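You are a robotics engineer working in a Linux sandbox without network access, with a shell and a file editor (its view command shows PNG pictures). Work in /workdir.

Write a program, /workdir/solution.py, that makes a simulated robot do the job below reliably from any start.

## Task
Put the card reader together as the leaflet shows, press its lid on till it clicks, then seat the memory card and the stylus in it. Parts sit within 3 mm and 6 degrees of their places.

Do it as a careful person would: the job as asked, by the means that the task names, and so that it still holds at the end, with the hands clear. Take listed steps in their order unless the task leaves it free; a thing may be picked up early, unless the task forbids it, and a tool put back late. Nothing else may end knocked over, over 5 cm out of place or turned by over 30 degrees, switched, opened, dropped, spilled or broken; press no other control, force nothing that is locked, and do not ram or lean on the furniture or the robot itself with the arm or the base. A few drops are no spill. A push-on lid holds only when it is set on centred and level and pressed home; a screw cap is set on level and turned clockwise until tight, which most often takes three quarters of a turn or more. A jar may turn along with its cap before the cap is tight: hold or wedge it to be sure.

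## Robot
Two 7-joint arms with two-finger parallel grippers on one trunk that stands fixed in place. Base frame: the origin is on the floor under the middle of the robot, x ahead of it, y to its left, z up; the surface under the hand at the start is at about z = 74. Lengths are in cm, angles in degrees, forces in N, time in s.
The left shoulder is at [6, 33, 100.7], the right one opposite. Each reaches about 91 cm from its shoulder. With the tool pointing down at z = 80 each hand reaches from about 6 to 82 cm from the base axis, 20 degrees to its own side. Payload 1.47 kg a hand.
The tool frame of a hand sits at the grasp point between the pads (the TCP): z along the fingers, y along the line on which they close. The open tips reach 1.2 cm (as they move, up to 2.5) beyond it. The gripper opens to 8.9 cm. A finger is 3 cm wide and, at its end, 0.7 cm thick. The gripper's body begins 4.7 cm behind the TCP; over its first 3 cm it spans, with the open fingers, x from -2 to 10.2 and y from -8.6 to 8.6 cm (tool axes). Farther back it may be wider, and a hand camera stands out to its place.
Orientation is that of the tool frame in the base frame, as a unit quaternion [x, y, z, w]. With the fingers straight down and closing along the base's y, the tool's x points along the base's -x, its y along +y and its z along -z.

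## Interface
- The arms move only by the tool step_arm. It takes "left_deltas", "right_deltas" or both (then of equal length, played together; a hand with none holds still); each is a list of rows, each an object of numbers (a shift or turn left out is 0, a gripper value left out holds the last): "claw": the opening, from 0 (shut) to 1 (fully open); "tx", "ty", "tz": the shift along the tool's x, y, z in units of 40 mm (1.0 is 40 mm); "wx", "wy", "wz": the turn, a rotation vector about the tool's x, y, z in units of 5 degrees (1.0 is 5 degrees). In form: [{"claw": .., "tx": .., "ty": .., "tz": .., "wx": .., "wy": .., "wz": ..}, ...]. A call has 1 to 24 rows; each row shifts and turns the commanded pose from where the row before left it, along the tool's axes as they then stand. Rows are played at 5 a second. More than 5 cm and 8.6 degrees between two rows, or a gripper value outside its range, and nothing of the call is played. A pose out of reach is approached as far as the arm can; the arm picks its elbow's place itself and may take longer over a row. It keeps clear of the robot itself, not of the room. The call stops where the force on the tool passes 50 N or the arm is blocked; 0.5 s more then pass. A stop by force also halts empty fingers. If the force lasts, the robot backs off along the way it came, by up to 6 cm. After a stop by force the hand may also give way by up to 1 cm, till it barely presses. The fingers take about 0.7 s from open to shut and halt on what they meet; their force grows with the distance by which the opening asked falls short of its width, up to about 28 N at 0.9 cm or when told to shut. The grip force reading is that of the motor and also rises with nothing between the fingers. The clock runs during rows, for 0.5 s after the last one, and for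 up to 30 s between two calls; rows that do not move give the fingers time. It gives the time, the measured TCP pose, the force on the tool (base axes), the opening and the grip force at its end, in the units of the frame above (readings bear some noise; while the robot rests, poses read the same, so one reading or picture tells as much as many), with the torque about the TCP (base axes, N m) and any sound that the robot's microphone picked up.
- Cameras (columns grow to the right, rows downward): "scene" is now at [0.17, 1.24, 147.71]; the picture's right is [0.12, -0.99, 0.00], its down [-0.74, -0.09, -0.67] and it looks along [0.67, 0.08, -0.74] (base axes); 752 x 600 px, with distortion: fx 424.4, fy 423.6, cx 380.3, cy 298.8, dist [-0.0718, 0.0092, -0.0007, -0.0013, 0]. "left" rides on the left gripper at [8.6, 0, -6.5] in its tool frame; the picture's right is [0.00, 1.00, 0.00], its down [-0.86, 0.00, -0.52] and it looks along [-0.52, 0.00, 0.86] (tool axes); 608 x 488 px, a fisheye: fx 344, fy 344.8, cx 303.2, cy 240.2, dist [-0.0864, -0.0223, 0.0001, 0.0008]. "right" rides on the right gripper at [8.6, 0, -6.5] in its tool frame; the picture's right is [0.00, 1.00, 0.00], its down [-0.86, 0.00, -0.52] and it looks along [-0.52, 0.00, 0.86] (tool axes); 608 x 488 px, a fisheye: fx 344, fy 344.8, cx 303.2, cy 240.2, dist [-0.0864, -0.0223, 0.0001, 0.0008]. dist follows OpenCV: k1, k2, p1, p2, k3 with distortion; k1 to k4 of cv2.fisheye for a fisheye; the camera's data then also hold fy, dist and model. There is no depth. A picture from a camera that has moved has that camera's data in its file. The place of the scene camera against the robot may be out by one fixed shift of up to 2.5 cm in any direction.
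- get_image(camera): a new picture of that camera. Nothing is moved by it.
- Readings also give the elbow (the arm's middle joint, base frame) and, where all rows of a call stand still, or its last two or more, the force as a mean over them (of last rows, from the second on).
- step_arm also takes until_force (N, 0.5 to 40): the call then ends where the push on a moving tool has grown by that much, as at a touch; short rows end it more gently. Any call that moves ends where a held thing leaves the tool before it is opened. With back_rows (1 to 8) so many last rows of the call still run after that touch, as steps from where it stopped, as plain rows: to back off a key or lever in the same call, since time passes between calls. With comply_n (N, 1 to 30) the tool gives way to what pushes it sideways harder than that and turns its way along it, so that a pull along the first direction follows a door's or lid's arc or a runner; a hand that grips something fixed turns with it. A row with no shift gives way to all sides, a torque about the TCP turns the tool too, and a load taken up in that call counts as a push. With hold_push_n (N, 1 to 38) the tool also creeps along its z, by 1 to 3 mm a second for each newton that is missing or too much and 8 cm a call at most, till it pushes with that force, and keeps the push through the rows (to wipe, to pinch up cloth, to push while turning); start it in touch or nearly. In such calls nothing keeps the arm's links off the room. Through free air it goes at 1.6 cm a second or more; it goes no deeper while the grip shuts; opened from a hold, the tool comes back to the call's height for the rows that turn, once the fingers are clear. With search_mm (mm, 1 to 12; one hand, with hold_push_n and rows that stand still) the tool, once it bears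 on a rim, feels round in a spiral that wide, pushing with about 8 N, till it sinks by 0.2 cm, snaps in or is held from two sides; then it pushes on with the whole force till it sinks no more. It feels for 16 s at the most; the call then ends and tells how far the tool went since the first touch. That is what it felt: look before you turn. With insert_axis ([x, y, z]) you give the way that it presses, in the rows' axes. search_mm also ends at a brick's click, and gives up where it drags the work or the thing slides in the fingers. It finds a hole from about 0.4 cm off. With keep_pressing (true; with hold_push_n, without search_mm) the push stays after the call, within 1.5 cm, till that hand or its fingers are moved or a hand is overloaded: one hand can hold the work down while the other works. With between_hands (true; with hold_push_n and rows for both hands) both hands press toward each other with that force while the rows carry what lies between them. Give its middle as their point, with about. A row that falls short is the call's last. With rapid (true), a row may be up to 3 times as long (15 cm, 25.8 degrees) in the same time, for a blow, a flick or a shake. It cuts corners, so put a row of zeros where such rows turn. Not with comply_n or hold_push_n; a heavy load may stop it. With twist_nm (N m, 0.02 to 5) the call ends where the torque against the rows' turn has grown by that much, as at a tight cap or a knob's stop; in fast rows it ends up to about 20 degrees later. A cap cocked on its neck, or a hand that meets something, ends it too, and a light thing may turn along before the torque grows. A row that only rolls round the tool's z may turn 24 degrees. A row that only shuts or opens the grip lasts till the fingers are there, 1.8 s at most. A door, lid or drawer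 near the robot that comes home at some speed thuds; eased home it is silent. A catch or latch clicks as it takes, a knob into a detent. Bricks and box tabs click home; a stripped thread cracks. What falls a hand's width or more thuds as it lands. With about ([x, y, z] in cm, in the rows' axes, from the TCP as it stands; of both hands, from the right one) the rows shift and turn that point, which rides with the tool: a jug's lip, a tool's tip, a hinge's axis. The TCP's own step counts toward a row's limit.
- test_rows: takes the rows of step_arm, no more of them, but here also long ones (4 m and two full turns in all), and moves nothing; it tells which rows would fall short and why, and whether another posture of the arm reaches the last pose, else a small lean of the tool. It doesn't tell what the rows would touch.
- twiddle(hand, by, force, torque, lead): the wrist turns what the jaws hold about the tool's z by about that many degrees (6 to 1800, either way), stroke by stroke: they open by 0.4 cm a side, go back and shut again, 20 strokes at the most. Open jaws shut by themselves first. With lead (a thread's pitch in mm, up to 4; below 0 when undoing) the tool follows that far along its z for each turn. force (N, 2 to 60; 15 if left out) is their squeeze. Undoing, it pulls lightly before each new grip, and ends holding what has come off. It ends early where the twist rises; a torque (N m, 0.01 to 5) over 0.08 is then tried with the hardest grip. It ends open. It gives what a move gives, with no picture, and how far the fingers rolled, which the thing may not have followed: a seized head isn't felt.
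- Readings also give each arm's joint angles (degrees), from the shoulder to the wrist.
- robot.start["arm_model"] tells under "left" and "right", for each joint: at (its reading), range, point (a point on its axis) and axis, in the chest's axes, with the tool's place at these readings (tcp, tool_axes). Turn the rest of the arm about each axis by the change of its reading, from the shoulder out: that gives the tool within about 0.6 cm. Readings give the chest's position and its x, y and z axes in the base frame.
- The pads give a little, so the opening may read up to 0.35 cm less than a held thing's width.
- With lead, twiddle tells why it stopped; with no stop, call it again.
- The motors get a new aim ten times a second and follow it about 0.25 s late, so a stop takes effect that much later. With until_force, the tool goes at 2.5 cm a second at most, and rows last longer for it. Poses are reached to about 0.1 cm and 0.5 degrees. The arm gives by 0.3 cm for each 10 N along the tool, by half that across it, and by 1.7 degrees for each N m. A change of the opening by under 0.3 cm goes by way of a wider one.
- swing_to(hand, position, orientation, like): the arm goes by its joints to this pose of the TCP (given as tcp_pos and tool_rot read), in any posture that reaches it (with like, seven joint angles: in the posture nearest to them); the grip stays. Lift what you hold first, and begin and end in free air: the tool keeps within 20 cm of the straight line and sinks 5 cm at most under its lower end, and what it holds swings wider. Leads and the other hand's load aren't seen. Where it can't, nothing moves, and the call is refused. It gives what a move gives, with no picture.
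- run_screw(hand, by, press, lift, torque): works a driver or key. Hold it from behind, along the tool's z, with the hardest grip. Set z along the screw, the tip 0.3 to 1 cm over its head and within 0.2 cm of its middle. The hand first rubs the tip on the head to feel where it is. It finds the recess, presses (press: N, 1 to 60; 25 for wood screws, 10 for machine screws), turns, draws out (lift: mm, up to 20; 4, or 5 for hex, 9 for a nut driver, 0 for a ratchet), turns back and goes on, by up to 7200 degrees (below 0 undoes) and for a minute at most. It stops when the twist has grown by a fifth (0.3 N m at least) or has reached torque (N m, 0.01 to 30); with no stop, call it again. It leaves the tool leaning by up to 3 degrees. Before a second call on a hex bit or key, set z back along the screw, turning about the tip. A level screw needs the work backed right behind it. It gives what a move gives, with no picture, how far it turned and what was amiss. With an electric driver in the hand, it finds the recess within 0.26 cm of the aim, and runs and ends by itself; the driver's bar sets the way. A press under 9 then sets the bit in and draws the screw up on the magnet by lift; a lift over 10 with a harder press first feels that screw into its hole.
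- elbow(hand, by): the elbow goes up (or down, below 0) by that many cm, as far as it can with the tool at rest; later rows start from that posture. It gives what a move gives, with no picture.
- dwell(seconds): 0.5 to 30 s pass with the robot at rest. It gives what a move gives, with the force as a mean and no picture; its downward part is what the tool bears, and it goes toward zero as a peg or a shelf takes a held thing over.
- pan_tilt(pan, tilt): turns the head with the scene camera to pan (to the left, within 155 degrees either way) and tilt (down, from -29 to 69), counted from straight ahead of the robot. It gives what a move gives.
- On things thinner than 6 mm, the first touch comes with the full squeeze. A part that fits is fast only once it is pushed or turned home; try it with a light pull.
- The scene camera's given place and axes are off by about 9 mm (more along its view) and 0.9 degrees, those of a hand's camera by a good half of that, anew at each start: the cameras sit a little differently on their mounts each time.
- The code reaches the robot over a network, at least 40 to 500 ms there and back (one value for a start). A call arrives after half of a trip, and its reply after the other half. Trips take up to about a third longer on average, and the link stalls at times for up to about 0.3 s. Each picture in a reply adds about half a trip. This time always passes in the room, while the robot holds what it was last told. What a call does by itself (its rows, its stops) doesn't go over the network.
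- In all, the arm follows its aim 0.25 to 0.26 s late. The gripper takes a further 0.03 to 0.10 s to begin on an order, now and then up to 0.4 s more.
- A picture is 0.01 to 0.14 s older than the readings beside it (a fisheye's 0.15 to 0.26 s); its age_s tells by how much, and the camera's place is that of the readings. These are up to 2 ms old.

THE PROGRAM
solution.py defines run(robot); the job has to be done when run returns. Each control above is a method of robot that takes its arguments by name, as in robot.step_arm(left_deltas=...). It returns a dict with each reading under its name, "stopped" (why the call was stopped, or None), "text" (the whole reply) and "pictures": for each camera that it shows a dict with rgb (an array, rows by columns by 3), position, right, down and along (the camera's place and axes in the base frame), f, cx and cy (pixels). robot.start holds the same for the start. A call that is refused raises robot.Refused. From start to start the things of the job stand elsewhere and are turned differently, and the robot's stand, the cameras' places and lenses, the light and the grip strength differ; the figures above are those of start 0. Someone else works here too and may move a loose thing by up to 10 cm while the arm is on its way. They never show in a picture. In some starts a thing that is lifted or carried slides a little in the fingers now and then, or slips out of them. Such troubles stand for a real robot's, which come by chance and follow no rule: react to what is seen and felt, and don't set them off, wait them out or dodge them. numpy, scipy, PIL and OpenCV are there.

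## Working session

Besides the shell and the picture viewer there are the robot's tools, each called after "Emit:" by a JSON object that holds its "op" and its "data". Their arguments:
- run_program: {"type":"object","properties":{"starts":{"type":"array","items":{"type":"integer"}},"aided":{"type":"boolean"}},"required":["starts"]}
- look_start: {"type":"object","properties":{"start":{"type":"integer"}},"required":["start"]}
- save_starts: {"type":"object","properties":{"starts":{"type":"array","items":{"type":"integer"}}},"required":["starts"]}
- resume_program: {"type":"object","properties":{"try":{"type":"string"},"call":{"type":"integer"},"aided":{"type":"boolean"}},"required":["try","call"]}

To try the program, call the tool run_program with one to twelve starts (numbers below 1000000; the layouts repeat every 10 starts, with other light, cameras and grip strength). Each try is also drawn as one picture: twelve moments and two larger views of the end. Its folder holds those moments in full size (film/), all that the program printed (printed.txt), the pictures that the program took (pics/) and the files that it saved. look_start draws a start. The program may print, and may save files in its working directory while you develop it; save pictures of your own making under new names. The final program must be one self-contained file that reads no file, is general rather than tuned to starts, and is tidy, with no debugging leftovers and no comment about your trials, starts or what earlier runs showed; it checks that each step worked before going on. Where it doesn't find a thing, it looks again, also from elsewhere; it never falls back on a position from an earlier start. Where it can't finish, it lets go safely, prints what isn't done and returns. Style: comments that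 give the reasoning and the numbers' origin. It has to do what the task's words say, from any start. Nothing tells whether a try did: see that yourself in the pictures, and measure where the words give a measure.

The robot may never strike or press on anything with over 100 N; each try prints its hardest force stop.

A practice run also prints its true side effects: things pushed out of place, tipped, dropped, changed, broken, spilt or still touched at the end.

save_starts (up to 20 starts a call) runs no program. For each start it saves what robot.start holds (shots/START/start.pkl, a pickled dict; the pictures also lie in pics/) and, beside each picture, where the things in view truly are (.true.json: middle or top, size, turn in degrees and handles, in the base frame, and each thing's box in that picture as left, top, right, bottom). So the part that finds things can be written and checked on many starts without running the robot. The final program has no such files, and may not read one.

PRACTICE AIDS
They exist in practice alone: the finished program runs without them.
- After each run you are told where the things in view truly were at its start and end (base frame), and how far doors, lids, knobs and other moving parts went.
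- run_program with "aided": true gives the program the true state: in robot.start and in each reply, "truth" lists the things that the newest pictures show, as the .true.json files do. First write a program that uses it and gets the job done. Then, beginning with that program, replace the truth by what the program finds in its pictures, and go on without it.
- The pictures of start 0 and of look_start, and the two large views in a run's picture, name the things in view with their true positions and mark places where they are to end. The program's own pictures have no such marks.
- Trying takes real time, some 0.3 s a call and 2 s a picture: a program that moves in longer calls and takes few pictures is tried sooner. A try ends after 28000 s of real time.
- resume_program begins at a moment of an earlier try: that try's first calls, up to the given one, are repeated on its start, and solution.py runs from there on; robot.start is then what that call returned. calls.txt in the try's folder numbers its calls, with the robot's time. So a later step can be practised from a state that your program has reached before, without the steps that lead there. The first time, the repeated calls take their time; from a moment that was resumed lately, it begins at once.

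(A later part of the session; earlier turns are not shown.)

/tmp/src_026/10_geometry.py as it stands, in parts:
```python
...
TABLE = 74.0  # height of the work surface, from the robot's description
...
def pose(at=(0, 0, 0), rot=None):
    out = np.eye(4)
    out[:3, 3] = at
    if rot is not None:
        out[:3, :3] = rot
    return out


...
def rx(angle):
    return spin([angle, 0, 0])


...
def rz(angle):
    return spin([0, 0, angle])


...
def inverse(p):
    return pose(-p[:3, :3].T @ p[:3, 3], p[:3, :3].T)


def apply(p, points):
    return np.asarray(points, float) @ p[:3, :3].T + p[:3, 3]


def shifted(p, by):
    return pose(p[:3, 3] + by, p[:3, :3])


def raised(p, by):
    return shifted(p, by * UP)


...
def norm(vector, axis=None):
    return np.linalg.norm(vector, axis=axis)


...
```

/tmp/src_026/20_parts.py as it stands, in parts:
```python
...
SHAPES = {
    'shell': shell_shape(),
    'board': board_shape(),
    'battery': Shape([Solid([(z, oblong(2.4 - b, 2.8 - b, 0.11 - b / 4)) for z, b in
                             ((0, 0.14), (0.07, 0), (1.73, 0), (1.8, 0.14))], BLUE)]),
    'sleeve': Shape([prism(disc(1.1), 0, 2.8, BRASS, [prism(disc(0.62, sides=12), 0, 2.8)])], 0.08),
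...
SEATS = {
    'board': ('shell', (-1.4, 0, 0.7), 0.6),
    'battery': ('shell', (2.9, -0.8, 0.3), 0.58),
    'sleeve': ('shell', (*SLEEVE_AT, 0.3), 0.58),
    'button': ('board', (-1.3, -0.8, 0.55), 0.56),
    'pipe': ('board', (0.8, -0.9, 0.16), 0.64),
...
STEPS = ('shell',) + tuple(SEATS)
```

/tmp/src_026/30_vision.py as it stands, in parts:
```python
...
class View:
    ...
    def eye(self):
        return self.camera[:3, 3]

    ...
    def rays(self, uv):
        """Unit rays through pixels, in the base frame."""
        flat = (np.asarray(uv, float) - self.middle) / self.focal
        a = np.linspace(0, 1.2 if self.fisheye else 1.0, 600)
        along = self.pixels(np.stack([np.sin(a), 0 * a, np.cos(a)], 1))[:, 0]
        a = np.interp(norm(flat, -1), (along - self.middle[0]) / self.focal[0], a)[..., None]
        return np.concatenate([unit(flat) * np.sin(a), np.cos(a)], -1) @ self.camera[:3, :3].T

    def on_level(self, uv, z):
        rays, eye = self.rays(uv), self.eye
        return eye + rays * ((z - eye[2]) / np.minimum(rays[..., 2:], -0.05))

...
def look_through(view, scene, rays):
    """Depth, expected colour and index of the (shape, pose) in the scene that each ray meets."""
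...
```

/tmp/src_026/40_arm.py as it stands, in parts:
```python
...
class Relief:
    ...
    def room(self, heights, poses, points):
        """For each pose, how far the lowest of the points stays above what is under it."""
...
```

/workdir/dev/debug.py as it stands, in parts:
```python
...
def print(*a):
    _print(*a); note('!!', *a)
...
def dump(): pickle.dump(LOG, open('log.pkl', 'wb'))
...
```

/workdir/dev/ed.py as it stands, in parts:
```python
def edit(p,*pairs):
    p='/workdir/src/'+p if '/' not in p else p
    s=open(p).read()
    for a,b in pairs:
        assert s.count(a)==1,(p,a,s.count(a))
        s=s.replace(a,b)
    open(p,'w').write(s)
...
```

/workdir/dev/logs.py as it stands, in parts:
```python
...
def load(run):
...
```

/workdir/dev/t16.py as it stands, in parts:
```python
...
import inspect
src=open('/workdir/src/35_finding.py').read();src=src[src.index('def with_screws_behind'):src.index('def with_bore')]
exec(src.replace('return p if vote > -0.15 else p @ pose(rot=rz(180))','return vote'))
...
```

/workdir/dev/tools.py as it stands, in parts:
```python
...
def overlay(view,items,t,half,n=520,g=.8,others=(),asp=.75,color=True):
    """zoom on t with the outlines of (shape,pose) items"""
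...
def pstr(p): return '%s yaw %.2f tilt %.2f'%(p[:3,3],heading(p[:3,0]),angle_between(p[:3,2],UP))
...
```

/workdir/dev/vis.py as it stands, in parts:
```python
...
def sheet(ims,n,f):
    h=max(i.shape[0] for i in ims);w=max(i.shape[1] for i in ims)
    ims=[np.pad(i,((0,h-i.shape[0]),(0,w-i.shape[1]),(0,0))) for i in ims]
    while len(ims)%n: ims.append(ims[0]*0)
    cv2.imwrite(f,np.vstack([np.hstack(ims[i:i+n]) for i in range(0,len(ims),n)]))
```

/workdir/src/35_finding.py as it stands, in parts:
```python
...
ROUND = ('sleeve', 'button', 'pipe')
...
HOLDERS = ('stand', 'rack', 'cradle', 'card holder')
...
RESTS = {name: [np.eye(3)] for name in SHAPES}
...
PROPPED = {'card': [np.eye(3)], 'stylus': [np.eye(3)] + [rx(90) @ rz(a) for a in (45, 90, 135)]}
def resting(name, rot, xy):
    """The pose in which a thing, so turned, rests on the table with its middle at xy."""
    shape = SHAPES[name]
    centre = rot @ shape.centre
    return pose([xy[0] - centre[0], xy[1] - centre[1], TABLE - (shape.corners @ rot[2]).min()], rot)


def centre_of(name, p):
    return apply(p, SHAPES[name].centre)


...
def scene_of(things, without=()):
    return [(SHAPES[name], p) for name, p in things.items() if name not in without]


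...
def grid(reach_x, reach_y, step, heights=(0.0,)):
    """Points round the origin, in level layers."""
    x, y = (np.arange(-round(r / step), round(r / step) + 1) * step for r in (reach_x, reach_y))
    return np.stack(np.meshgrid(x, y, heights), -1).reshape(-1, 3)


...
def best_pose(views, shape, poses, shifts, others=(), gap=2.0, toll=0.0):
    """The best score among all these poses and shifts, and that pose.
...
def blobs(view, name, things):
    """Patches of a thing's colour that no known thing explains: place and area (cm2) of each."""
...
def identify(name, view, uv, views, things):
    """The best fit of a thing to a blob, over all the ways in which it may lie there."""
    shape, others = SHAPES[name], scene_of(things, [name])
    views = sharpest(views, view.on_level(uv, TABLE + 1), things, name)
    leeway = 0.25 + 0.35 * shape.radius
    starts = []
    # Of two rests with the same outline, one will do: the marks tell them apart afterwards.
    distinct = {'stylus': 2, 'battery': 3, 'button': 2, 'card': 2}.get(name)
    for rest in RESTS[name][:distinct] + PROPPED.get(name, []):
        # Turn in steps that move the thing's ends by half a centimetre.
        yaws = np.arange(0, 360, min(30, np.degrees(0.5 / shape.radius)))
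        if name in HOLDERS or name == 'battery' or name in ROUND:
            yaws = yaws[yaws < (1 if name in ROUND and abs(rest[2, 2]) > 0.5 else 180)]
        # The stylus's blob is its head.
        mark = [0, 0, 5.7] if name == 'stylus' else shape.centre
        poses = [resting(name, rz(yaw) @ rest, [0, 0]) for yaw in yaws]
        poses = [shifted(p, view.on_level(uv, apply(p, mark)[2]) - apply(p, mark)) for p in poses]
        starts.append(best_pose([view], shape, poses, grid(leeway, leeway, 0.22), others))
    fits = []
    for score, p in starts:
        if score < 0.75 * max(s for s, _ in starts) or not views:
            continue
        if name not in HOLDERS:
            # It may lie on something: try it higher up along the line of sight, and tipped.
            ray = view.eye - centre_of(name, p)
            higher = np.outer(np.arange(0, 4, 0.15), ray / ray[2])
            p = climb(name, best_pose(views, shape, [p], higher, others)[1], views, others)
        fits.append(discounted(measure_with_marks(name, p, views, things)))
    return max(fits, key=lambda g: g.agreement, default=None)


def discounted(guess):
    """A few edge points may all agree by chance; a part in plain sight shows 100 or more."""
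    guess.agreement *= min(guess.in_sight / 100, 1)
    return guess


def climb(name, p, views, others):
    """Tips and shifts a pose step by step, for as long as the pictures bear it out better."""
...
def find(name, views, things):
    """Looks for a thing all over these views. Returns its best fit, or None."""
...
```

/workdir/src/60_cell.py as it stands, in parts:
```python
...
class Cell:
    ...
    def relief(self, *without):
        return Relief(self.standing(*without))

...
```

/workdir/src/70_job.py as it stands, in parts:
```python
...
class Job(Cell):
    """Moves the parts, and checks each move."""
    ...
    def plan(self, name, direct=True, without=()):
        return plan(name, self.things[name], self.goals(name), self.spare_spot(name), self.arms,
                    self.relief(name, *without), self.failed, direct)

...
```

```bash
cd /workdir && sed -n 1,330p src/30_vision.py; sed -n 1,90p src/40_arm.py; cat runs/031_start2010/printed.txt | tail -60
```

```text
# ---------------------------------------------------------------------------
# Pictures
# ---------------------------------------------------------------------------
def tones(rgb):
    """Lightness and two colour shares. Shade changes the first alone, and contrasts not at all."""
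    r, g, b = np.moveaxis(rgb, -1, 0)
    light = (r + g + b) / 3 + 0.12  # the addend keeps the grain in black from being blown up
    return np.stack([0.8 * np.log(light), (r - g) / light, ((r + g) / 2 - b) / light], -1)


class Mount:
    """How a camera really sits, against the place and axes that its pictures give."""

    def __init__(self, error=np.eye(4), shift=1.1, turn=1.2):
        # Before any picture, it may be out by twice what the robot's description says.
        self.error = error.copy()
        self.certainty = np.diag(1 / np.repeat([shift, np.radians(turn)], 3) ** 2)


class View:
    """One picture with its camera. Colours are taken as shares of the table's."""

    def __init__(self, picture, mount, hand=()):
        self.mount, self.hand = mount, list(hand)
        axes = np.array([picture['right'], picture['down'], picture['along']]).T
        self.given = pose(picture['position'], Rotation.from_matrix(axes).as_matrix())
        self.focal = np.array([picture['f'], picture.get('fy', picture['f'])])
        self.middle = np.array([picture['cx'], picture['cy']])
        self.dist, self.fisheye = picture['dist'], picture['model'] == 'fisheye'
        self.rgb = picture['rgb']
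        self.size = np.array(self.rgb.shape[1::-1])
        h, w = self.rgb.shape[:2]
        table = np.median(self.rgb[h // 12:h * 5 // 8:3, w // 6:w * 5 // 6:3], axis=(0, 1))
        self.show(self.rgb / np.maximum(table, 20))

    def show(self, image):
        self.image = image.astype(np.float32)
        self.tones = tones(cv2.GaussianBlur(self.image, (0, 0), 0.7))

    @property
    def camera(self):
        return self.given @ self.mount.error

    @property
    def eye(self):
        return self.camera[:3, 3]

    def facing(self, point, normal):
        """How squarely it sees a face: 1 from straight in front, -1 from behind."""
        return unit(self.eye - point) @ normal

    def pixels(self, q):
        """Pixels of points in the camera's frame."""
        k = self.dist
        r = np.hypot(q[..., 0], q[..., 1]) + 1e-9
        if self.fisheye:
            a = np.minimum(np.arctan2(r, q[..., 2]), 1.35)  # the polynomial folds back beyond
            a2 = a * a
            scale = a * (1 + a2 * (k[0] + a2 * (k[1] + a2 * (k[2] + a2 * k[3])))) / r
        else:
            z = np.maximum(q[..., 2], r / 1.6)
            a2 = (r / z) ** 2
            scale = (1 + a2 * (k[0] + a2 * k[1])) / z
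        return q[..., :2] * scale[..., None] * self.focal + self.middle

    def project(self, points):
        return self.pixels(apply(inverse(self.camera), points))

    def rays(self, uv):
        """Unit rays through pixels, in the base frame."""
        flat = (np.asarray(uv, float) - self.middle) / self.focal
        a = np.linspace(0, 1.2 if self.fisheye else 1.0, 600)
        along = self.pixels(np.stack([np.sin(a), 0 * a, np.cos(a)], 1))[:, 0]
        a = np.interp(norm(flat, -1), (along - self.middle[0]) / self.focal[0], a)[..., None]
        return np.concatenate([unit(flat) * np.sin(a), np.cos(a)], -1) @ self.camera[:3, :3].T

    def on_level(self, uv, z):
        rays, eye = self.rays(uv), self.eye
        return eye + rays * ((z - eye[2]) / np.minimum(rays[..., 2:], -0.05))

    def inside(self, uv, border=3):
        ok = ((uv > border) & (uv < self.size - 1 - border)).all(-1)
        if self.fisheye:  # its round field ends 0.9 focal lengths from the middle
            ok &= norm(uv - self.middle, -1) < 0.9 * self.focal[0] - border
        return ok

    def sample(self, uv, image=None):
        uv = uv.astype(np.float32)
        return cv2.remap(self.image if image is None else image, uv[..., 0], uv[..., 1],
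                         cv2.INTER_LINEAR, borderMode=cv2.BORDER_REPLICATE)

    def colours_at(self, points):
        """The colours at a row or a table of points in the base frame."""
        return self.sample(self.project(points.reshape(-1, *points.shape[-2:])))


def look_through(view, scene, rays):
    """Depth, expected colour and index of the (shape, pose) in the scene that each ray meets."""
    eye = view.eye
    depth, which = np.full(len(rays), np.inf), np.full(len(rays), -1)
    colour = np.ones((len(rays), 3))
    for index, (shape, p) in enumerate(scene):
        to = apply(p, shape.centre) - eye
        near = np.flatnonzero(to @ to - (rays @ to) ** 2 < shape.radius ** 2)
        if len(near):
            d, n, c = shape.cast(apply(inverse(p), eye), rays[near] @ p[:3, :3])
            first = d < depth[near]
            # Light comes from above: upright faces show 0.6 of a top's brightness.
            shade = 0.6 + 0.4 * np.maximum(n[first] @ p[2, :3], -0.3)
            near = near[first]
            depth[near], which[near], colour[near] = d[first], index, c[first] * shade[:, None]
    return depth, np.maximum(colour, 0.17), which  # with stray light, nothing looks darker


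class Outline:
    """The edge points of a shape that a view should show, with the contrast across them."""

    def __init__(self, view, shape, p, others=(), most=600):
        eye = apply(inverse(p), view.eye)
        facing = np.einsum('nij,nj->ni', shape.faces, eye - shape.points) > 0
        rim = facing[:, 0] != facing[:, 1]
        keep = np.flatnonzero(np.where(shape.hollow, shape.crease,
                                       rim | shape.crease & facing[:, 0]))
        keep = keep[::1 + len(keep) // (2 * most)]
        world = apply(p, shape.points[keep])
        uv = view.project(world)
        along = view.project(world + 0.02 * shape.tangents[keep] @ p[:3, :3].T) - uv
        across = unit(along[:, ::-1] * [1, -1])
        rays = view.rays(np.concatenate([uv - 0.9 * across, uv + 0.9 * across, uv]))
        depth, colour, which = look_through(view, [(shape, p)] + list(others) + view.hand, rays)
        n = len(keep)
        distance = norm(world - view.eye, 1)
        seen = (depth[2 * n:] > distance - 0.06) & view.inside(uv)
        seen &= (which[:n] == 0) | (which[n:2 * n] == 0)
        seen &= np.abs(depth[:2 * n].reshape(2, n) - distance).min(0) < 0.04 * distance
        # A finger may lie behind an edge, but where it covers a part its model is too rough.
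        seen &= ((which <= len(others)) | (depth > np.tile(distance, 3))).reshape(3, n).all(0)
        contrast = tones(colour[n:2 * n]) - tones(colour[:n])
        # A colour that is not a number stands for bare metal, which may be light or dark.
        seen &= ~(norm(contrast, 1) < 0.09)
        seen &= ~np.isnan(colour[:2 * n, 0]).reshape(2, n).all(0) | shape.crease[keep]
        # Where the colours differ, they tell more than lightness, which shadows can reverse.
        coloured = norm(contrast[:, 1:], 1) > 0.25
        contrast[coloured, 0] *= 0.3
        self.view, self.points, self.across = view, shape.points[keep[seen]], across[seen]
        self.metal = np.isnan(contrast[seen, 0])
        self.expected = np.where(self.metal, 0.45, norm(contrast[seen], 1))
        self.direction = unit(np.nan_to_num(contrast[seen]))

    def response(self, step):
        """How much of the change in tone across each edge point is of the expected kind."""
        return np.where(self.metal, norm(step, -1), (step * self.direction).sum(-1))

    def match(self, p, reach):
        """Looks across each edge point for the picture's edge: offsets in pixels and weights."""
        if not len(self.points):
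            return np.zeros(0), np.zeros(0)
        steps = np.arange(-np.ceil(2 * reach) - 5, np.ceil(2 * reach) + 6) / 2
        uv = self.view.project(apply(p, self.points))
        line = uv + steps[:, None, None] * self.across
        along = self.across[:, ::-1] * [1, -1]
        profile = sum(self.view.sample(line + k * along) for k in (-1, 0, 1)) / 3
        tone, rise, steps = tones(profile), profile[4:] - profile[:-4], steps[2:-2]
        response = self.response(tone[4:] - tone[:-4])
        # Grain gives steps of up to about 0.025; a real edge shows 0.3 or more of the expected one.
        grain = 0.025 / (profile[2:-2].mean(-1) + 0.12)
        strength = np.clip((response - grain) / (0.06 + 0.3 * self.expected), 0, 1)
        strength[1:-1] *= (response[1:-1] >= response[:-2]) & (response[1:-1] > response[2:])
        merit = strength * (response + 0.3) * np.exp(-0.5 * (steps[:, None] / reach) ** 2)
        best, each = merit[2:-2].argmax(0) + 2, np.arange(len(uv))
        # Tones draw an edge toward its dark side, so its exact place is taken from plain colours.
        around = (rise[best + np.arange(-2, 3)[:, None], each] * rise[best, each]).sum(-1)
        peak = around[1:-1].argmax(0)
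        a, b, c = (around[peak + k, each] for k in range(3))
        shift = peak - 1 + np.clip(0.5 * (a - c) / np.minimum(a - 2 * b + c, -1e-6), -1, 1)
        strength = strength[best, each]
        return np.where(strength > 0, steps[best] + shift / 2, 0), strength * self.view.inside(uv)


def nudged(p, step, about):
    """A pose after a small shift and turn (radians) about a point."""
    turn = spin(np.degrees(step[3:]))
    return pose(about + turn @ (p[:3, 3] - about) + step[:3], turn @ p[:3, :3])


class Guess:
    """A thing's pose while it is being fitted, and how far it may be from the first guess.

    slack: shifts (cm) and turns (degrees) along the axes of frame (default: the base's).
    """

    def __init__(self, shape, p, slack, frame=None):
        self.shape, self.pose = shape, p.copy()
        frame = np.kron(np.eye(2), np.eye(3) if frame is None else frame)
        spread = np.r_[slack[:3], np.radians(slack[3:])]
        self.certainty = frame @ np.diag(1 / spread ** 2) @ frame.T
        self.moved = np.zeros(6)
        self.agreement, self.in_sight = 0.0, 0

    @property
    def centre(self):
        return apply(self.pose, self.shape.centre)


def fit(guesses, views, reaches=(8, 4, 2, 1.5), others=(), mounts=(), most=600):
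    """Moves the guesses, and the mounts named, till their edges lie on those of the pictures.

    Gauss-Newton on the distances across the edges, with a search that narrows from
    round to round. Leaves in each guess the share of its edge points that were found,
    and returns how certain all the unknowns are (the inverse of their covariance).
    """
    mounts = list(mounts)
    size = 6 * (len(guesses) + len(mounts))
    moved = [g.moved for g in guesses] + [np.zeros(6) for _ in mounts]
    for reach in reaches:
        outlines = [(i, Outline(v, g.shape, g.pose, most=most, others=list(others) + [
            (h.shape, h.pose) for h in guesses if h is not g]))
            for i, g in enumerate(guesses) for v in views
            if v.inside(v.project(apply(g.pose, g.shape.points[::10]))).any()]
        for _ in range(3):
            normal, pull = np.zeros((size, size)), np.zeros(size)
            for k, item in enumerate(guesses + mounts):
                normal[6 * k:6 * k + 6, 6 * k:6 * k + 6] = item.certainty
                pull[6 * k:6 * k + 6] = -item.certainty @ moved[k]
            tally = np.zeros((len(guesses), 2))
            for i, outline in outlines:
                view, guess = outline.view, guesses[i]
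                offset, weight = outline.match(guess.pose, reach)
                if not len(offset):
                    continue
                tally[i] += (np.minimum(2 * weight, 1) * (np.abs(offset) < 1)).sum(), len(offset)
                # Errors along one edge go together, so a point counts as 2 pixels of noise.
                weight = weight / (1 + (offset / (0.35 * reach)) ** 2) / max(2.0, reach) ** 2
                world = apply(guess.pose, outline.points)
                q = apply(inverse(view.camera), world)
                uv = view.pixels(q)
                slope = np.stack([((view.pixels(q + 1e-4 * e) - uv) * outline.across).sum(1)
                                  for e in np.eye(3)], 1) / 1e-4
                in_base = slope @ view.camera[:3, :3].T
                rows = np.c_[in_base, np.cross(world - guess.centre, in_base)]
                columns = np.arange(6) + 6 * i
                if view.mount in mounts:
                    rows = np.c_[rows, -slope, -np.cross(q, slope)]
                    first = 6 * (len(guesses) + mounts.index(view.mount))
                    columns = np.r_[columns, np.arange(6) + first]
                normal[np.ix_(columns, columns)] += rows.T @ (rows * weight[:, None])
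                pull[columns] += rows.T @ (weight * offset)
            steps = np.linalg.solve(normal, pull).reshape(-1, 6)
            for total, step in zip(moved, steps):
                total += step
            for guess, step in zip(guesses, steps):
                guess.pose = nudged(guess.pose, step, guess.centre)
            for mount, step in zip(mounts, steps[len(guesses):]):
                mount.error = mount.error @ pose(step[:3], spin(np.degrees(step[3:])))
    for guess, (found, expected) in zip(guesses, tally):
        guess.agreement, guess.in_sight = found / max(expected, 1), expected
    return normal


# ---------------------------------------------------------------------------
# Room for the hand, and the reach of the arm
# ---------------------------------------------------------------------------
class Relief:
    """The height of all that stands on the table, on a grid of 1 mm.

    It is also kept widened by 1.5, 4.5 and 10 mm: for the least room that a
    finger needs, for ample room, and for the coarser points on the hand's body.
    """
    CORNER, CELL, SIZE = np.array([10.0, -75.0]), 0.1, (1500, 1150)

    def __init__(self, things, without=()):
        layers = []
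        for shape, p in scene_of(things, without):
            for solid in shape.solids:
                a, b = apply(p, solid.edges[:, 0]), apply(p, solid.edges[:, 1])
                points = np.vstack([a + share * (b - a) for share in np.linspace(0, 1, 25)])
                z = points[:, 2]
                levels = np.linspace(z.min(), z.max(), min(25, int(np.ptp(z) / 0.2) + 2))
                layers += [(top, cv2.convexHull(self.cells(points[z >= low])))
                           for low, top in zip(levels, levels[1:])]
        self.bare = np.full(self.SIZE, TABLE, np.float32)
        for top, outline in sorted(layers, key=lambda layer: layer[0]):
            cv2.fillConvexPoly(self.bare, outline, top)
        self.tight, self.ample, self.wide = (
            cv2.dilate(self.bare, cv2.getStructuringElement(cv2.MORPH_ELLIPSE, (n, n)))
            for n in (3, 9, 21))

    def cells(self, points):
        cells = np.round((points[..., :2] - self.CORNER) / self.CELL).astype(np.int32)
        return np.clip(cells, 0, np.array(self.SIZE[::-1], np.int32) - 1)

    def room(self, heights, poses, points):
        """For each pose, how far the lowest of the points stays above what is under it."""
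        least = np.zeros(len(poses))
        for i in range(0, len(poses), 500):
            some = poses[i:i + 500].astype(np.float32)
            world = points.astype(np.float32) @ some[:, :3, :3].transpose(0, 2, 1)
            world += some[:, None, :3, 3]
            cells = self.cells(world)
            least[i:i + 500] = (world[..., 2] - heights[cells[..., 1], cells[..., 0]]).min(1)
        return least


def posture(shoulder, poses):
    """Stretch (cm), wrist bend and wrist twist (degrees) and wrist height for tool poses.

    From the arm's model: upper arm 29.8 cm, forearm 35.1 cm with its axis 12.7 degrees
    under it, and a wrist 24.7 cm behind the TCP and 7.6 cm beside the tool's axis. The
    elbow is taken to be straight above the line from shoulder to wrist.
    """
    x, z = poses[..., :3, 0], poses[..., :3, 2]
    behind = poses[..., :3, 3] - 24.7 * z - shoulder
    wrist = behind
    for _ in range(4):
        stretch = norm(wrist, -1)
        along = unit(wrist)
        under = unit(along * along[..., 2:] - UP)
        cosine = (stretch ** 2 + 35.1 ** 2 - 29.8 ** 2) / (2 * 35.1 * stretch)
        droop = (np.arccos(np.clip(cosine, -1, 1)) + np.radians(12.7))[..., None]
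        forearm = along * np.cos(droop) + under * np.sin(droop)
        beside = unit(forearm - z * (forearm * z).sum(-1, keepdims=True))
        wrist = behind - 7.6 * beside
    bend = np.degrees(np.arccos(np.clip((forearm * z).sum(-1), -1, 1)))
    # A wrist above the tool's axis that has flipped over counts as bent the other way.
    bend *= np.where((np.cross(forearm, z) * np.cross(along, -UP)).sum(-1) < -0.1, -1, 1)
    twist = np.degrees(np.arctan2(-(np.cross(beside, x) * z).sum(-1), (beside * x).sum(-1)))
    return norm(wrist, -1), bend, twist, wrist[..., 2] + shoulder[2]


def strain(shoulder, poses):
    """A cost for how near the arm is to its limits in these poses; beyond them it is infinite."""
    stretch, bend, twist, height = posture(shoulder, poses)
    # Straight, the arm spans 64.9 cm; the last joint stops at 175 degrees, and the arm's
    # own choice of elbow moves that by up to 20; at no bend the wrist locks.
    fine = (stretch < 64.0) & (np.abs(twist) < 158) & (bend > 20) & (bend < 150)
    fine &= (height > TABLE + 12) & (stretch > 25)
    cost = (np.maximum(stretch - 59, 0) / 5) ** 2 + (np.maximum(np.abs(twist) - 140, 0) / 25) ** 2
    return np.where(fine, cost + (np.maximum(45 - bend, 0) / 25) ** 2, np.inf)


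def attitude(yaw, lean=(0, 0, 0)):
    """The tool turned by yaw about the vertical, then leant by a rotation vector."""
    return spin(lean) @ rz(yaw) @ DOWN


def yaw_and_lean(p):
    lean = least_turn(-UP, p[:3, 2])
Setback with the shell: the stylus lies differently from what was thought.
Setback with the lid: a part has slipped out of the fingers.
Setback with the card: a part has slipped out of the fingers.
Setback with the card: a part has slipped out of the fingers.
Setback with the card: there is no way to get hold of the card.
Setback with the card: there is no way to get hold of the card.
Setback with the card: there is no way to get hold of the card.
Setback with the card: there is no way to get hold of the card.
Setback with the card: there is no way to get hold of the card.
Setback with the card: there is no way to get hold of the card.
Setback with the card: there is no way to get hold of the card.
Setback with the card: there is no way to get hold of the card.
Not in place: card, stylus
calls 429 real 1701 cpu 194
```

```bash
cd /workdir && cat dev/inject.py dev/cfg.py dev/debug.py dev/build.sh; sed -n 275,316p src/70_job.py; sed -n 100,213p src/10_geometry.py
```

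```text
# ---- development only: lets go of a carried part, to practise the recovery
import os
_getattr = Tap.__getattr__
def _inject(s, k):
    f = _getattr(s, k)
    if 'todo' not in s.__dict__:
        s.rng = np.random.default_rng(int(abs(s.start['left_tcp_pos'][0] * 1e4 + s.start['right_tcp_pos'][1] * 100)) + SEED)
        s.todo = {n: c for n, c in DROPS.items() if s.rng.random() < CHANCE}; s.due = None; s.now = 0.0; s.had = None
    def call(**kw):
        arm = next((a for a in JOB[0].arms if a.load), None) if JOB and hasattr(JOB[0], 'arms') else None
        if arm is None: s.due = s.had = None
        elif s.had is None:
            s.had = arm.load[0]
            if s.todo.get(s.had): s.due = s.now + s.rng.uniform(*WINDOW)
        key = arm and arm.side + '_deltas'
        if s.due is not None and k == 'step_arm' and s.due < s.now + 0.2 * len(next(v for a, v in kw.items() if a.endswith('deltas'))) + 0.5:
            wide = min((arm.width + 0.6) / FULL_OPENING, 1)
            rows = kw.get(key, [])
            cut = int(np.clip((s.due - s.now) / 0.2, 0, len(rows)))
            rows = rows[:cut] + [dict(r, claw=wide) for r in (rows[cut:] + [{}] * 3)[:3]]
            opt = {a: b for a, b in kw.items() if a == 'until_force'}
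            for i in range(0, len(rows), 24): r = f(**{key: rows[i:i + 24]}, **opt)
            f(**{key: [dict(claw=wide)] * 3})
            r = dict(f(**{key: [dict(claw=0.0)] * 5}))
            note('!! INJECTED', s.had, 'at', np.array(r[arm.side + '_tcp_pos']), 'from reader', np.array(r[arm.side + '_tcp_pos']) - JOB[0].things['shell'][:3, 3], 'w', r[arm.side + '_grip_width'])
            s.todo[s.had] -= 1; s.due = None
            if key not in kw: r = dict(f(**{next(a for a in kw if a.endswith('deltas')): [{}]}))
            r['stopped'] = 'injected: the held thing left the tool'
        else: r = f(**kw)
        s.now = r.get('time_s', s.now)
        return r
    return call
Tap.__getattr__ = _inject
SEED, CHANCE, WINDOW = 5, 0.5, (9, 24)
DROPS = {n: 1 for n in ('board', 'battery', 'sleeve', 'button', 'pipe', 'lid', 'card', 'stylus')}


# ======================= development only =======================
import pickle, traceback, time
np.set_printoptions(precision=2, suppress=True, linewidth=170)
LOG, JOB, _print = [], [], print
OUT = open('notes.txt', 'w')
def note(*a):
    s = ' '.join(str(x) for x in a); LOG.append(('note', s)); OUT.write('[%d] %s\n' % (JOB[0].robot.n if JOB else 0, s)); OUT.flush()
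def print(*a):
    _print(*a); note('!!', *a)
def pstr(p): return '%s y%.1f t%.1f' % (p[:3, 3], heading(p[:3, 0]), angle_between(p[:3, 2], UP))
def dstr(a, b):
    d = inverse(a) @ b
    return 'mm%s deg%s' % (np.round(10 * d[:3, 3], 1), np.round(turn_vector(d[:3, :3]), 1))
class Tap:
    def __init__(s, robot): s.r = robot; s.start = robot.start; s.Refused = robot.Refused; s.n = 0; s.truth = {}
    def __getattr__(s, k):
        f = getattr(s.r, k)
        def call(**kw):
            r = f(**kw); s.n += 1
            for t in r.get('truth') or []: s.truth[t['name']] = t
            LOG.append(('call', s.n, k, {a: (b if not a.endswith('deltas') else len(b)) for a, b in kw.items()}, {a: b for a, b in r.items() if a != 'pictures'}))
            odd = [l for l in r['text'].split('\n') if ('out of reach' in l or not l.startswith(('time_s', 'left', 'right', 'chest', 'head pan', 'stopped', 'age_s'))) and l.strip()]
            if k in ('elbow', 'swing_to'): note('   ', k, kw['hand'], r[kw['hand'] + '_joint angles'])
            if odd and k != 'get_image': note('   TEXT', odd)
            opt = {a: b for a, b in kw.items() if a in ('until_force', 'hold_push_n', 'search_mm')}
            if r.get('stopped') or 'hold_push_n' in opt:
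                side = 'left' if 'left_deltas' in kw else 'right'
                note('   stop', opt, np.array(r[side + '_tcp_pos']), 'F', r[side + '_wrist_force'], 'w', r[side + '_grip_width'], (r.get('stopped') or '').split(';')[0].replace('the force on the tool changed by as much as was asked', 'touch'))
            return r
        return call
_look = Arm.look
def look(s):
    v = _look(s); v.n = s.robot.n; v.side = s.side
    pic = dict(rgb=cv2.imencode('.png', v.rgb)[1], given=v.given, tool=v.tool, error=v.mount.error, focal=v.focal, middle=v.middle, dist=v.dist, n=v.n, side=v.side,
               hand=[(float(np.abs(s.corners[:, 1]).max()), p) for s, p in v.hand[::2]])
    LOG.append(('view', pic, {k: p.copy() for k, p in JOB[0].things.items()}, s.load, list(JOB[0].seated), set(JOB[0].lost)))
    return v
Arm.look = look
def dump(): pickle.dump(LOG, open('log.pkl', 'wb'))
def watch(cls, name, before=None, after=None):
    f = getattr(cls, name)
    def g(s, *a, **k):
        if before: before(s, *a, **k)
        t = time.process_time(); r = f(s, *a, **k); s.dt = time.process_time() - t
        if after: after(s, r, *a, **k)
        return r
    setattr(cls, name, g)
def truth(s, n):
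    t = next((t for k, t in s.robot.truth.items() if n in k), None)
    return t and 'TRUE %s y%s t%s' % (t['centre'], t['yaw'], t.get('tilt'))
def _things(s):
    note('things', '; '.join('%s %s' % (n, pstr(p)) for n, p in s.things.items() if n in STEPS))
    note('   lost', s.lost, 'cpu %.0f' % s.dt)
watch(Job, 'survey', None, lambda s, r: (_things(s), note('mounts', *[np.r_[a.mount.error[:3, 3], turn_vector(a.mount.error[:3, :3])] for a in s.arms])))
watch(Job, 'advance', lambda s, n: note('== advance', n, 'lost', s.lost, 't %.0f' % s.arms[0].reply['time_s']))
watch(Job, 'search', lambda s, n: note('search', n), lambda s, r, n: note('  found', pstr(s.things[n]), centre_of(n, s.things[n]), truth(s, n), 'cpu %.0f' % s.dt))
watch(Job, 'plan', None, lambda s, r, n, direct=True, without=(): note('plan', n, without or '', None if r is None else (r.arm.side, 'w%.2f' % r.width, 'cost %.1f' % r.cost, 'final' * r.final, 'tilt %.0f->%.0f' % (angle_between((r.start @ r.grasp)[:3, 2], -UP), angle_between((r.goal @ r.grasp)[:3, 2], -UP)), 'goal ' + pstr(r.goal)), 'cpu %.0f' % s.dt))
watch(Job, 'pick', None, lambda s, r, n, m: note('picked', n, pstr(s.things[n]), 'w %.2f' % m.arm.opening, 'vs plan', dstr(inverse(m.grasp), m.arm.load[1])))
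def _pre_sight(s, arm, *a): s.was = (arm.load[1].copy(), s.things['shell'].copy())
watch(Job, 'sight', _pre_sight, lambda s, r, arm, *a: note(' sight held', dstr(s.was[0], arm.load[1]), 'reader', dstr(s.was[1], s.things['shell']), 'home', (r @ s.target(arm))[:3, 3]))
watch(Job, 'insert', None, lambda s, r, arm, g: note(' inserted at', arm.tcp[:3, 3]))
watch(Job, 'set_down', None, lambda s, r, arm, g: note('set down; goal', pstr(g), 'lost', s.lost))
watch(Job, 'inspect', None, lambda s, r, n, arm: note('inspect', n, r, np.array(s.misfit(n)), 'lost', s.lost, 'seated', s.seated))
watch(Job, 'press_lid', None, lambda s, r, arm: note('pressed lid', arm.clicks))
watch(Job, 'beside', None, lambda s, r, arm, home: note(' beside', (inverse(home) @ r)[:3, 3], 'cpu %.1f' % s.dt))
watch(Job, 'watch', None, lambda s, r, h, tool, pt, *more: note(' watcher', s.other(h).aim[:3, 3] - pt, 'tool y', tool[:3, 1], 'twist %.0f %.0f' % (h.twist, s.other(h).twist)))
watch(Job, 'make_room', lambda s, n, d: note('make room', n, d))
watch(Job, 'unload', lambda s, arm: note('unload'))
_fit = fit
def fit(guesses, views, *a, **k):
    r = _fit(guesses, views, *a, **k)
    import sys
    who = sys._getframe(1).f_code.co_name
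    if who in ('sight', 'inspect', 'inspect_lid', 'set_down'):
        names = {id(v): k for k, v in SHAPES.items()}
        note('  fit', who, ' '.join('%s %.2f/%d' % (names[id(g.shape)], g.agreement, g.in_sight) for g in guesses))
    return r
_init = Job.__init__
def _new(s, robot): JOB.append(s); _init(s, robot)
Job.__init__ = _new
_run = run
def run(robot):
    t = time.time()
    try: (globals().get('experiment') or _run)(Tap(robot))
    except Exception: print(traceback.format_exc())
    finally: _print('calls', JOB[0].robot.n, 'real %.0f' % (time.time() - t), 'cpu %.0f' % time.process_time()); dump()
#!/bin/bash
cd /workdir; cat src/*.py "$@" > solution.py; python -c "import solution" && rm -rf __pycache__
        else:
            self.unload(arm)  # it may be held otherwise than it seemed
            self.lost.add(self.landmark())  # or a close look may show what is in the way
            raise Trouble(f'the {name} does not go in')
        if arm.tcp[2, 3] - home[2, 3] > 0.1 and name != 'lid':
            arm.move(raised(arm.aim, home[2, 3] - arm.aim[2, 3] - 0.4), 0.1, until_force=8)

    @staticmethod
    def feel_in(arm, home, entry, doubt):
        """Lowers the part till it touches; while that is on the rim, tries the next likeliest spot.

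        The clearances, 0.3 to 0.8 mm, are no wider than the cameras' doubt and the arm's
        scatter. Sliding on the rim under load would drag the reader, so it lifts each time.
        """
        spots = grid(0.4, 0.4, 0.02)
        chance = np.exp(-0.5 * (norm(spots, 1) / doubt) ** 2)
        for _ in range(8):
            aim = shifted(home, spots[chance.argmax()])
            over = raised(aim, entry + 0.3)
            start = raised(arm.aim, max(over[2, 3] - arm.aim[2, 3], 0))
            arm.play(line(arm.aim, start, 0.3) + line(start, over, 0.2)
                     + line(over, raised(aim, -0.3), 0.1), until_force=TOUCH)
            if not arm.holds():
                raise Trouble(f'the {arm.load[0]} left the fingers')
            off = (arm.tcp - home)[:3, 3]
            if off[2] < entry - 0.3:
                return True
            chance *= 1 - 0.8 * np.exp(-0.5 * (norm((spots - off)[:, :2], 1) / 0.06) ** 2)
        return False

    def turn_in_seat(self, arm):
        """Turns the stylus in its sleeve, the way round that keeps the last joint off its stop."""
        name, in_hand = arm.load
        held = arm.tcp @ in_hand
        turn = wrap(heading(self.seat(name)[:3, 0]) - heading(held[:3, 0]))
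        if abs(arm.twist + turn) > 180:
            turn -= 360 * np.sign(turn)
        angles = np.r_[np.linspace(0, turn, int(abs(turn) / 6) + 2), turn]
        arm.play([pose(held[:3, 3], rz(a) @ held[:3, :3]) @ inverse(in_hand) for a in angles])

    def inspect(self, name, arm):
        """Looks whether a part that was let go of is in its seat, and the rest still are."""
    axis = np.cross(a, b)
    if norm(axis) < 1e-9:
        axis = np.cross(a, [0.6, 0.48, 0.64])
    return spin(unit(axis) * angle_between(a, b))


# ---------------------------------------------------------------------------
# Shapes: convex solids with convex cuts, good for ray casting and for edges.
# ---------------------------------------------------------------------------
def rect(x0, x1, y0, y1, corner=0.0):
    if not corner:
        return np.array([[x0, y0], [x1, y0], [x1, y1], [x0, y1]], float)
    c = corner
    return np.array([[x0 + c, y0], [x1 - c, y0], [x1, y0 + c], [x1, y1 - c],
                     [x1 - c, y1], [x0 + c, y1], [x0, y1 - c], [x0, y0 + c]], float)


def oblong(length, width, corner=0.0, x=0.0, y=0.0):
    return rect(x - length / 2, x + length / 2, y - width / 2, y + width / 2, corner)


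def disc(diameter, x=0.0, y=0.0, sides=20):
    a = np.arange(sides) * 2 * np.pi / sides
    # The corners stand out a little, so that the polygon has the circle's mean radius.
    radius = diameter / 2 * (1 + (np.pi / sides) ** 2 / 3)
    return np.stack([x + radius * np.cos(a), y + radius * np.sin(a)], 1)


class Solid:
    """A convex body through a stack of (height, outline) rings."""

    def __init__(self, rings, colour=None, cuts=(), place=None):
        self.colour, self.cuts = colour, list(cuts)
        v = np.array([np.c_[outline, np.full(len(outline), z)] for z, outline in rings])
        ahead = np.roll(v, -1, 1)
        side = unit(np.cross(ahead[:-1] - v[:-1] + ahead[1:] - v[1:], v[1:] - v[:-1]))
        cap = np.tile(UP, (1, v.shape[1], 1))
        faces = np.concatenate([-cap, side, cap])
        # An edge is its two ends and the normals of the faces that meet there.
        around = np.stack([v, ahead, faces[:-1], faces[1:]], 2).reshape(-1, 4, 3)
        upright = np.stack([v[:-1], v[1:], side, np.roll(side, 1, 1)], 2).reshape(-1, 4, 3)
        self.edges = np.concatenate([around, upright])
        self.normals = np.vstack([side.reshape(-1, 3), -UP, UP])
        on_face = np.vstack([v[:-1].reshape(-1, 3), v[0, 0], v[-1, 0]])
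        self.corners = v.reshape(-1, 3)
        if place is not None:
            self.edges = self.edges @ place[:3, :3].T
            self.edges[:, :2] += place[:3, 3]
            self.normals = self.normals @ place[:3, :3].T
            on_face, self.corners = apply(place, on_face), apply(place, self.corners)
        self.offsets = (self.normals * on_face).sum(1)
        self.centre = self.corners.mean(0)
        self.radius = norm(self.corners - self.centre, 1).max()

    def span(self, origin, rays):
        """Where each ray enters and leaves, and through which faces."""
        slope = rays @ self.normals.T
        slope[np.abs(slope) < 1e-9] = 1e-9
        t = (self.offsets - self.normals @ origin) / slope
        enter, leave = np.where(slope < 0, t, -np.inf), np.where(slope > 0, t, np.inf)
        first, last = enter.argmax(1), leave.argmin(1)
        rows = np.arange(len(rays))
        return enter[rows, first], leave[rows, last], first, last


def prism(outline, z0, z1, colour=None, cuts=(), place=None):
    return Solid([(z0, outline), (z1, outline)], colour, cuts, place)


def turned(profile, colour=None, x=0.0, y=0.0, cuts=(), place=None, sides=20):
    """A round body from (height, diameter) pairs."""
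    return Solid([(z, disc(d, x, y, sides)) for z, d in profile], colour, cuts, place)


class Shape:
    """Solids in a thing's own frame, with points along their edges to look for."""

    def __init__(self, solids, spacing=0.15):
        self.solids = solids
        edges = np.concatenate([part.edges for s in solids for part in [s] + s.cuts])
        hollow = np.concatenate([np.full(len(part.edges), part is not s)
                                 for s in solids for part in [s] + s.cuts])
        count = np.maximum(1, np.round(norm(edges[:, 1] - edges[:, 0], 1) / spacing)).astype(int)
        share = np.concatenate([(np.arange(n) + 0.5) / n for n in count])
        e, self.hollow = np.repeat(edges, count, 0), np.repeat(hollow, count)
        self.points = e[:, 0] + share[:, None] * (e[:, 1] - e[:, 0])
        self.tangents, self.faces = unit(e[:, 1] - e[:, 0]), e[:, 2:]
        # Faces that meet at under 25 degrees are facets of a round surface.
        self.crease = (e[:, 2] * e[:, 3]).sum(1) < np.cos(np.radians(25))
        self.corners = np.vstack([s.corners for s in solids])
        self.centre = (self.corners.min(0) + self.corners.max(0)) / 2
        self.radius = norm(self.corners - self.centre, 1).max()

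    def apart(self, a, b):
        """How far the shape's corners move, at most, from one pose to another."""
        return norm(apply(a, self.corners) - apply(b, self.corners), 1).max()

    def cast(self, origin, rays):
        """Distance, surface normal and colour of what each ray meets first."""
        depth = np.full(len(rays), np.inf)
        normal, colour = np.zeros((len(rays), 3)), np.zeros((len(rays), 3))
        for s in self.solids:
            to = s.centre - origin
            near = np.flatnonzero(to @ to - (rays @ to) ** 2 < s.radius ** 2)
            t, end, face, _ = s.span(origin, rays[near])
            met = (t < end) & (t > 0) & (t < depth[near])
            near, t, end, n = near[met], t[met], end[met], s.normals[face[met]]
            spans = [(cut, cut.span(origin, rays[near])) for cut in s.cuts]
            for cut, (t0, t1, _, last) in spans + spans[::-1]:
                through = (t0 < t + 1e-4) & (t < t1)
                t[through], n[through] = t1[through], -cut.normals[last[through]]
            met = (t < end - 1e-4) & (t < depth[near])
            depth[near[met]], normal[near[met]], colour[near[met]] = t[met], n[met], s.colour
        return depth, normal, colour
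```

```bash
cd /workdir/dev && cat > t7.py <<'E'
from logs import *
V,C=load('031_start2010')
ns=sorted(V)
print(ns[-40:])
views=[V[n] for n in ns[-3:]]
T=dict(views[-1].things); print(views[-1].seated, views[-1].lost)
T.pop('card')
for v in views: print([(np.round(v.on_level(uv,75),1),round(a,1)) for uv,a in blobs(v,'card',T)])
_m=measure_with_marks
def measure_with_marks(name,p,vs,things,*a):
    g=_m(name,p,vs,things,*a); print('  fit',centre_of(name,g.pose),'up',g.pose[2,:3],round(g.agreement,2),g.in_sight); return g
g=find('card',views,T);print(centre_of('card',g.pose),g.agreement)
E
python t7.py
```

```text
[267, 268, 271, 273, 275, 289, 291, 293, 296, 298, 300, 309, 314, 317, 319, 321, 337, 339, 341, 347, 349, 352, 359, 361, 364, 371, 373, 376, 383, 385, 388, 395, 397, 400, 407, 409, 412, 419, 421, 424]
['shell', 'board', 'battery', 'sleeve', 'button', 'pipe', 'lid'] {'card'}
[(array([42. ,  4.1, 75. ]), np.float64(8.5))]
[(array([43. ,  4.7, 75. ]), np.float64(6.9)), (array([44. ,  6.1, 75. ]), np.float64(0.3))]
[(array([42.1,  5.5, 75. ]), np.float64(8.0))]
[43.     3.99  75.565] 0.6121114684370315
```

```bash
cd /workdir/dev && cp -r ../src /tmp/src_031 && cat > e1.py <<'E'
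from ed import *
edit('35_finding.py',
('''    leeway = 0.25 + 0.35 * shape.radius
    starts = []
    # Of two rests with the same outline, one will do: the marks tell them apart afterwards.
    distinct = {'stylus': 2, 'battery': 3, 'button': 2, 'card': 2}.get(name)
    for rest in RESTS[name][:distinct] + PROPPED.get(name, []):
        # Turn in steps that move the thing's ends by half a centimetre.
        yaws = np.arange(0, 360, min(30, np.degrees(0.5 / shape.radius)))
        if name in HOLDERS or name == 'battery' or name in ROUND:
            yaws = yaws[yaws < (1 if name in ROUND and abs(rest[2, 2]) > 0.5 else 180)]
        # The stylus's blob is its head.
        mark = [0, 0, 5.7] if name == 'stylus' else shape.centre
        poses = [resting(name, rz(yaw) @ rest, [0, 0]) for yaw in yaws]
        poses = [shifted(p, view.on_level(uv, apply(p, mark)[2]) - apply(p, mark)) for p in poses]
        starts.append(best_pose([view], shape, poses, grid(leeway, leeway, 0.22), others))
    fits = []
    for score, p in starts:
        if score < 0.75 * max(s for s, _ in starts) or not views:
            continue
        if name not in HOLDERS:
            # It may lie on something: try it higher up along the line of sight, and tipped.
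            ray = view.eye - centre_of(name, p)
            higher = np.outer(np.arange(0, 4, 0.15), ray / ray[2])
            p = climb(name, best_pose(views, shape, [p], higher, others)[1], views, others)
        fits.append(discounted(measure_with_marks(name, p, views, things)))
    return max(fits, key=lambda g: g.agreement, default=None)
''','''    if not views:
        return None
    starts = likely_rests(name, view, uv, 0, others)
    # A blob in front of another part may lie on that; at the table's level it would be hidden.
    ray = view.rays([uv])
    parts = scene_of({part: things[part] for part in STEPS if part in things}, [name])
    depth = look_through(view, parts, ray)[0][0]
    if name in SEATS and np.isfinite(depth):
        starts += likely_rests(name, view, uv, view.eye[2] + depth * ray[0, 2] - TABLE, others)
    fits = []
    for p in starts:
        if name not in HOLDERS:
            # It may be propped up: try it higher along the line of sight, and tipped.
            ray = view.eye - centre_of(name, p)
            higher = np.outer(np.arange(0, 4, 0.15), ray / ray[2])
            p = climb(name, best_pose(views, shape, [p], higher, others)[1], views, others)
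        fits.append(discounted(measure_with_marks(name, p, views, things)))
    fits = [guess for guess in fits if not through_lid(name, guess.pose, things)]
    return max(fits, key=lambda g: g.agreement, default=None)


def likely_rests(name, view, uv, height, others):
    """The poses at rest, this high over the table, whose outlines best match a blob."""
    shape, found = SHAPES[name], []
    leeway = 0.25 + 0.35 * shape.radius
    # Of two rests with the same outline, one will do: the marks tell them apart afterwards.
    distinct = {'stylus': 2, 'battery': 3, 'button': 2, 'card': 2}.get(name)
    for rest in RESTS[name][:distinct] + PROPPED.get(name, []):
        # Turn in steps that move the thing's ends by half a centimetre.
        yaws = np.arange(0, 360, min(30, np.degrees(0.5 / shape.radius)))
        if name in HOLDERS or name == 'battery' or name in ROUND:
            yaws = yaws[yaws < (1 if name in ROUND and abs(rest[2, 2]) > 0.5 else 180)]
        # The stylus's blob is its head.
        mark = [0, 0, 5.7] if name == 'stylus' else shape.centre
        poses = [raised(resting(name, rz(yaw) @ rest, [0, 0]), height) for yaw in yaws]
        poses = [shifted(p, view.on_level(uv, apply(p, mark)[2]) - apply(p, mark)) for p in poses]
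        found.append(best_pose([view], shape, poses, grid(leeway, leeway, 0.22), others))
    return [p for score, p in found if score >= 0.75 * max(s for s, _ in found)]


def through_lid(name, p, things):
    """Whether a pose has the card or the stylus pass through the lid anywhere but at its hole."""
    if name not in ('card', 'stylus') or 'lid' not in things:
        return False
    points = apply(inverse(things['lid']) @ p, SHAPES[name].points)
    # The layer from 3 to 9 mm under the lid's top and 3 mm inside its outline.
    sunk = points[(np.abs(points - [0, 0, 1.8]) < [4.5, 2.5, 0.3]).all(1)]
    return len(sunk) > 0 and norm(sunk.mean(0)[:2] - SEATS[name][1][:2]) > 0.6
'''))
E
python e1.py && cat > t7.py <<'E'
from logs import *
import tools
V,C=load('031_start2010')
ns=sorted(V)
_m=tools.measure_with_marks
def mm(name,p,vs,things,*a):
    g=_m(name,p,vs,things,*a); print('  fit',centre_of(name,g.pose),'up',g.pose[2,:3],round(g.agreement,2),g.in_sight,through_lid(name,g.pose,things)); return g
tools.measure_with_marks=mm
for k in (3,6,9):
    views=[V[n] for n in ns[-k:][:3]]
    T=dict(views[-1].things)
    T.pop('card')
    t=time.time();g=find('card',views,T);print(centre_of('card',g.pose),g.agreement,time.time()-t)
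ims=[overlay(v,[(SHAPES['card'],g.pose),(SHAPES['lid'],T['lid'])],[41,4.5,76.5],6.5,520) for v in views]
sheet(ims,3,'/tmp/a.png')
pickle.dump((T,g.pose),open('/tmp/t7.pkl','wb'))
E
python t7.py
```

```text
  fit [43.     3.99  75.565] up [0.072 0.18  0.981] 0.61 221.0 True
  fit [41.885  4.751 78.312] up [-0.041 -0.155 -0.987] 0.11 500.0 False
  fit [41.602  3.845 75.447] up [-0.3    0.191  0.935] 0.47 122.0 True
  fit [42.412  4.76  77.171] up [-0.075  0.997  0.005] 0.88 522.0 False
  fit [43.32   5.483 78.385] up [0.085 0.176 0.981] 0.13 447.0 False
[42.412  4.76  77.171] 0.8793384499533554 11.86475157737732
  fit [42.952  4.019 75.523] up [0.022 0.207 0.978] 0.64 216.0 True
  fit [42.429  4.772 77.147] up [-0.074  0.997  0.005] 0.85 522.0 False
  fit [41.231  4.655 78.046] up [ 0.05  -0.085  0.995] 0.12 468.0 True
[42.429  4.772 77.147] 0.850123876320935 5.9647369384765625
  fit [42.945  4.026 75.557] up [0.022 0.209 0.978] 0.64 218.0 True
  fit [42.427  4.762 77.151] up [-0.074  0.997  0.002] 0.87 522.0 False
  fit [41.236  4.643 77.998] up [ 0.05  -0.091  0.995] 0.12 495.0 True
[42.427  4.762 77.151] 0.872130568839111 5.137478828430176
```

View /tmp/a.png

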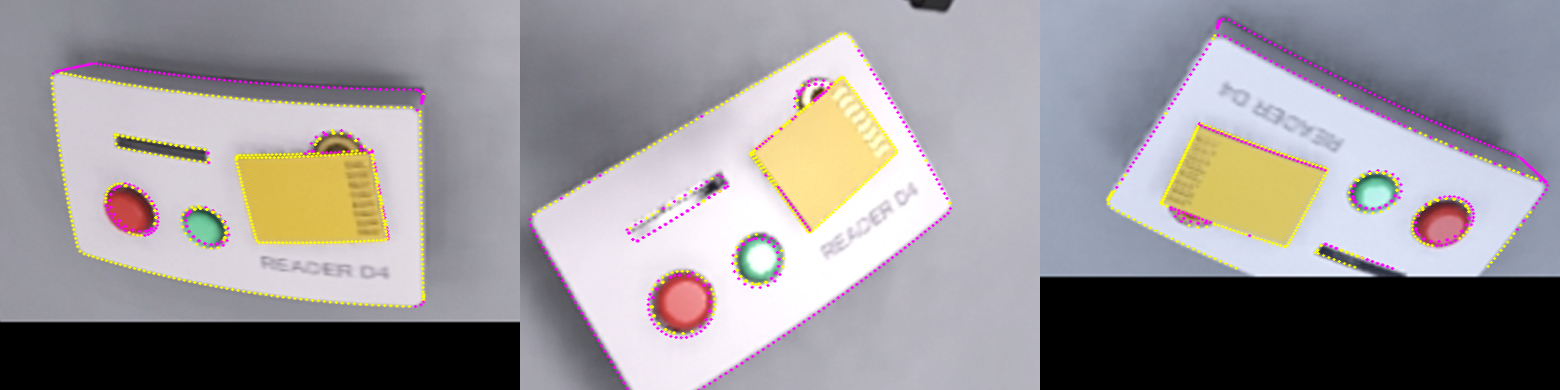

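```bash
cd /workdir/dev && cat > t8.py <<'E'
from logs import *
import tools
T,p=pickle.load(open('/tmp/t7.pkl','rb'))
class A:
    def __init__(s,side): s.side=side; s.sign=1 if side=='left' else -1; s.shoulder=np.array([6,33*s.sign,100.7]); s.load=None
j=Job.__new__(Job); j.arms=[A('left'),A('right')]; j.things=dict(T,card=p); j.seated=['shell', 'board', 'battery', 'sleeve', 'button', 'pipe', 'lid']; j.failed=[]; j.lost=set()
t=time.time();m=j.plan('card');print(m and (m.arm.side,m.width,m.cost,m.final,m.pinch,pstr(m.start@m.grasp),pstr(m.goal)),time.time()-t)
rng=np.random.default_rng(0)
for i in range(24):
    xy=rng.uniform([-4,-2.2],[4,2.2]); q=raised(resting('card',rz(rng.uniform(0,360))@rx(rng.choice([90,-90])),apply(T['lid'],np.r_[xy,0])),T['lid'][2,3]+2.4-TABLE)
    j.things['card']=q; r=j.relief('card')
    if r.room(r.bare,q[None],SHAPES['card'].points)[0]<-0.2: continue
    m=j.plan('card');print(xy,m and (m.arm.side,m.width,round(m.cost,1),m.final,m.pinch))
E
python t8.py
```

```text
('left', np.float64(2.4), np.float64(14.343521937512783), True, np.True_, '[40.067  4.257 79.879] yaw 1.31 tilt 125.00', '[38.542  5.549 76.225] yaw 0.23 tilt 0.00') 10.084197282791138
[2.506 1.816] ('left', np.float64(2.4), np.float64(24.3), False, np.True_)
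[1.836 0.192] ('left', np.float64(2.4), np.float64(24.3), False, np.True_)
[-3.978  1.573] ('right', np.float64(2.4), np.float64(10.8), True, np.False_)
[ 1.837 -1.427] ('right', np.float64(2.4), np.float64(23.9), False, np.True_)
[-0.931  2.188] ('right', np.float64(2.4), np.float64(12.2), True, np.False_)
[1.484 0.662] ('left', np.float64(2.4), np.float64(25.5), False, np.True_)
[2.661 1.263] ('right', np.float64(2.4), np.float64(16.1), True, np.True_)
[-3.531 -0.721] ('right', np.float64(2.4), np.float64(15.9), True, np.True_)
[-0.397  1.304] None
[ 3.537 -0.594] ('left', np.float64(2.4), np.float64(14.7), True, np.True_)
[1.033 1.879] ('left', np.float64(2.4), np.float64(14.4), True, np.True_)
[3.961 1.975] None
```

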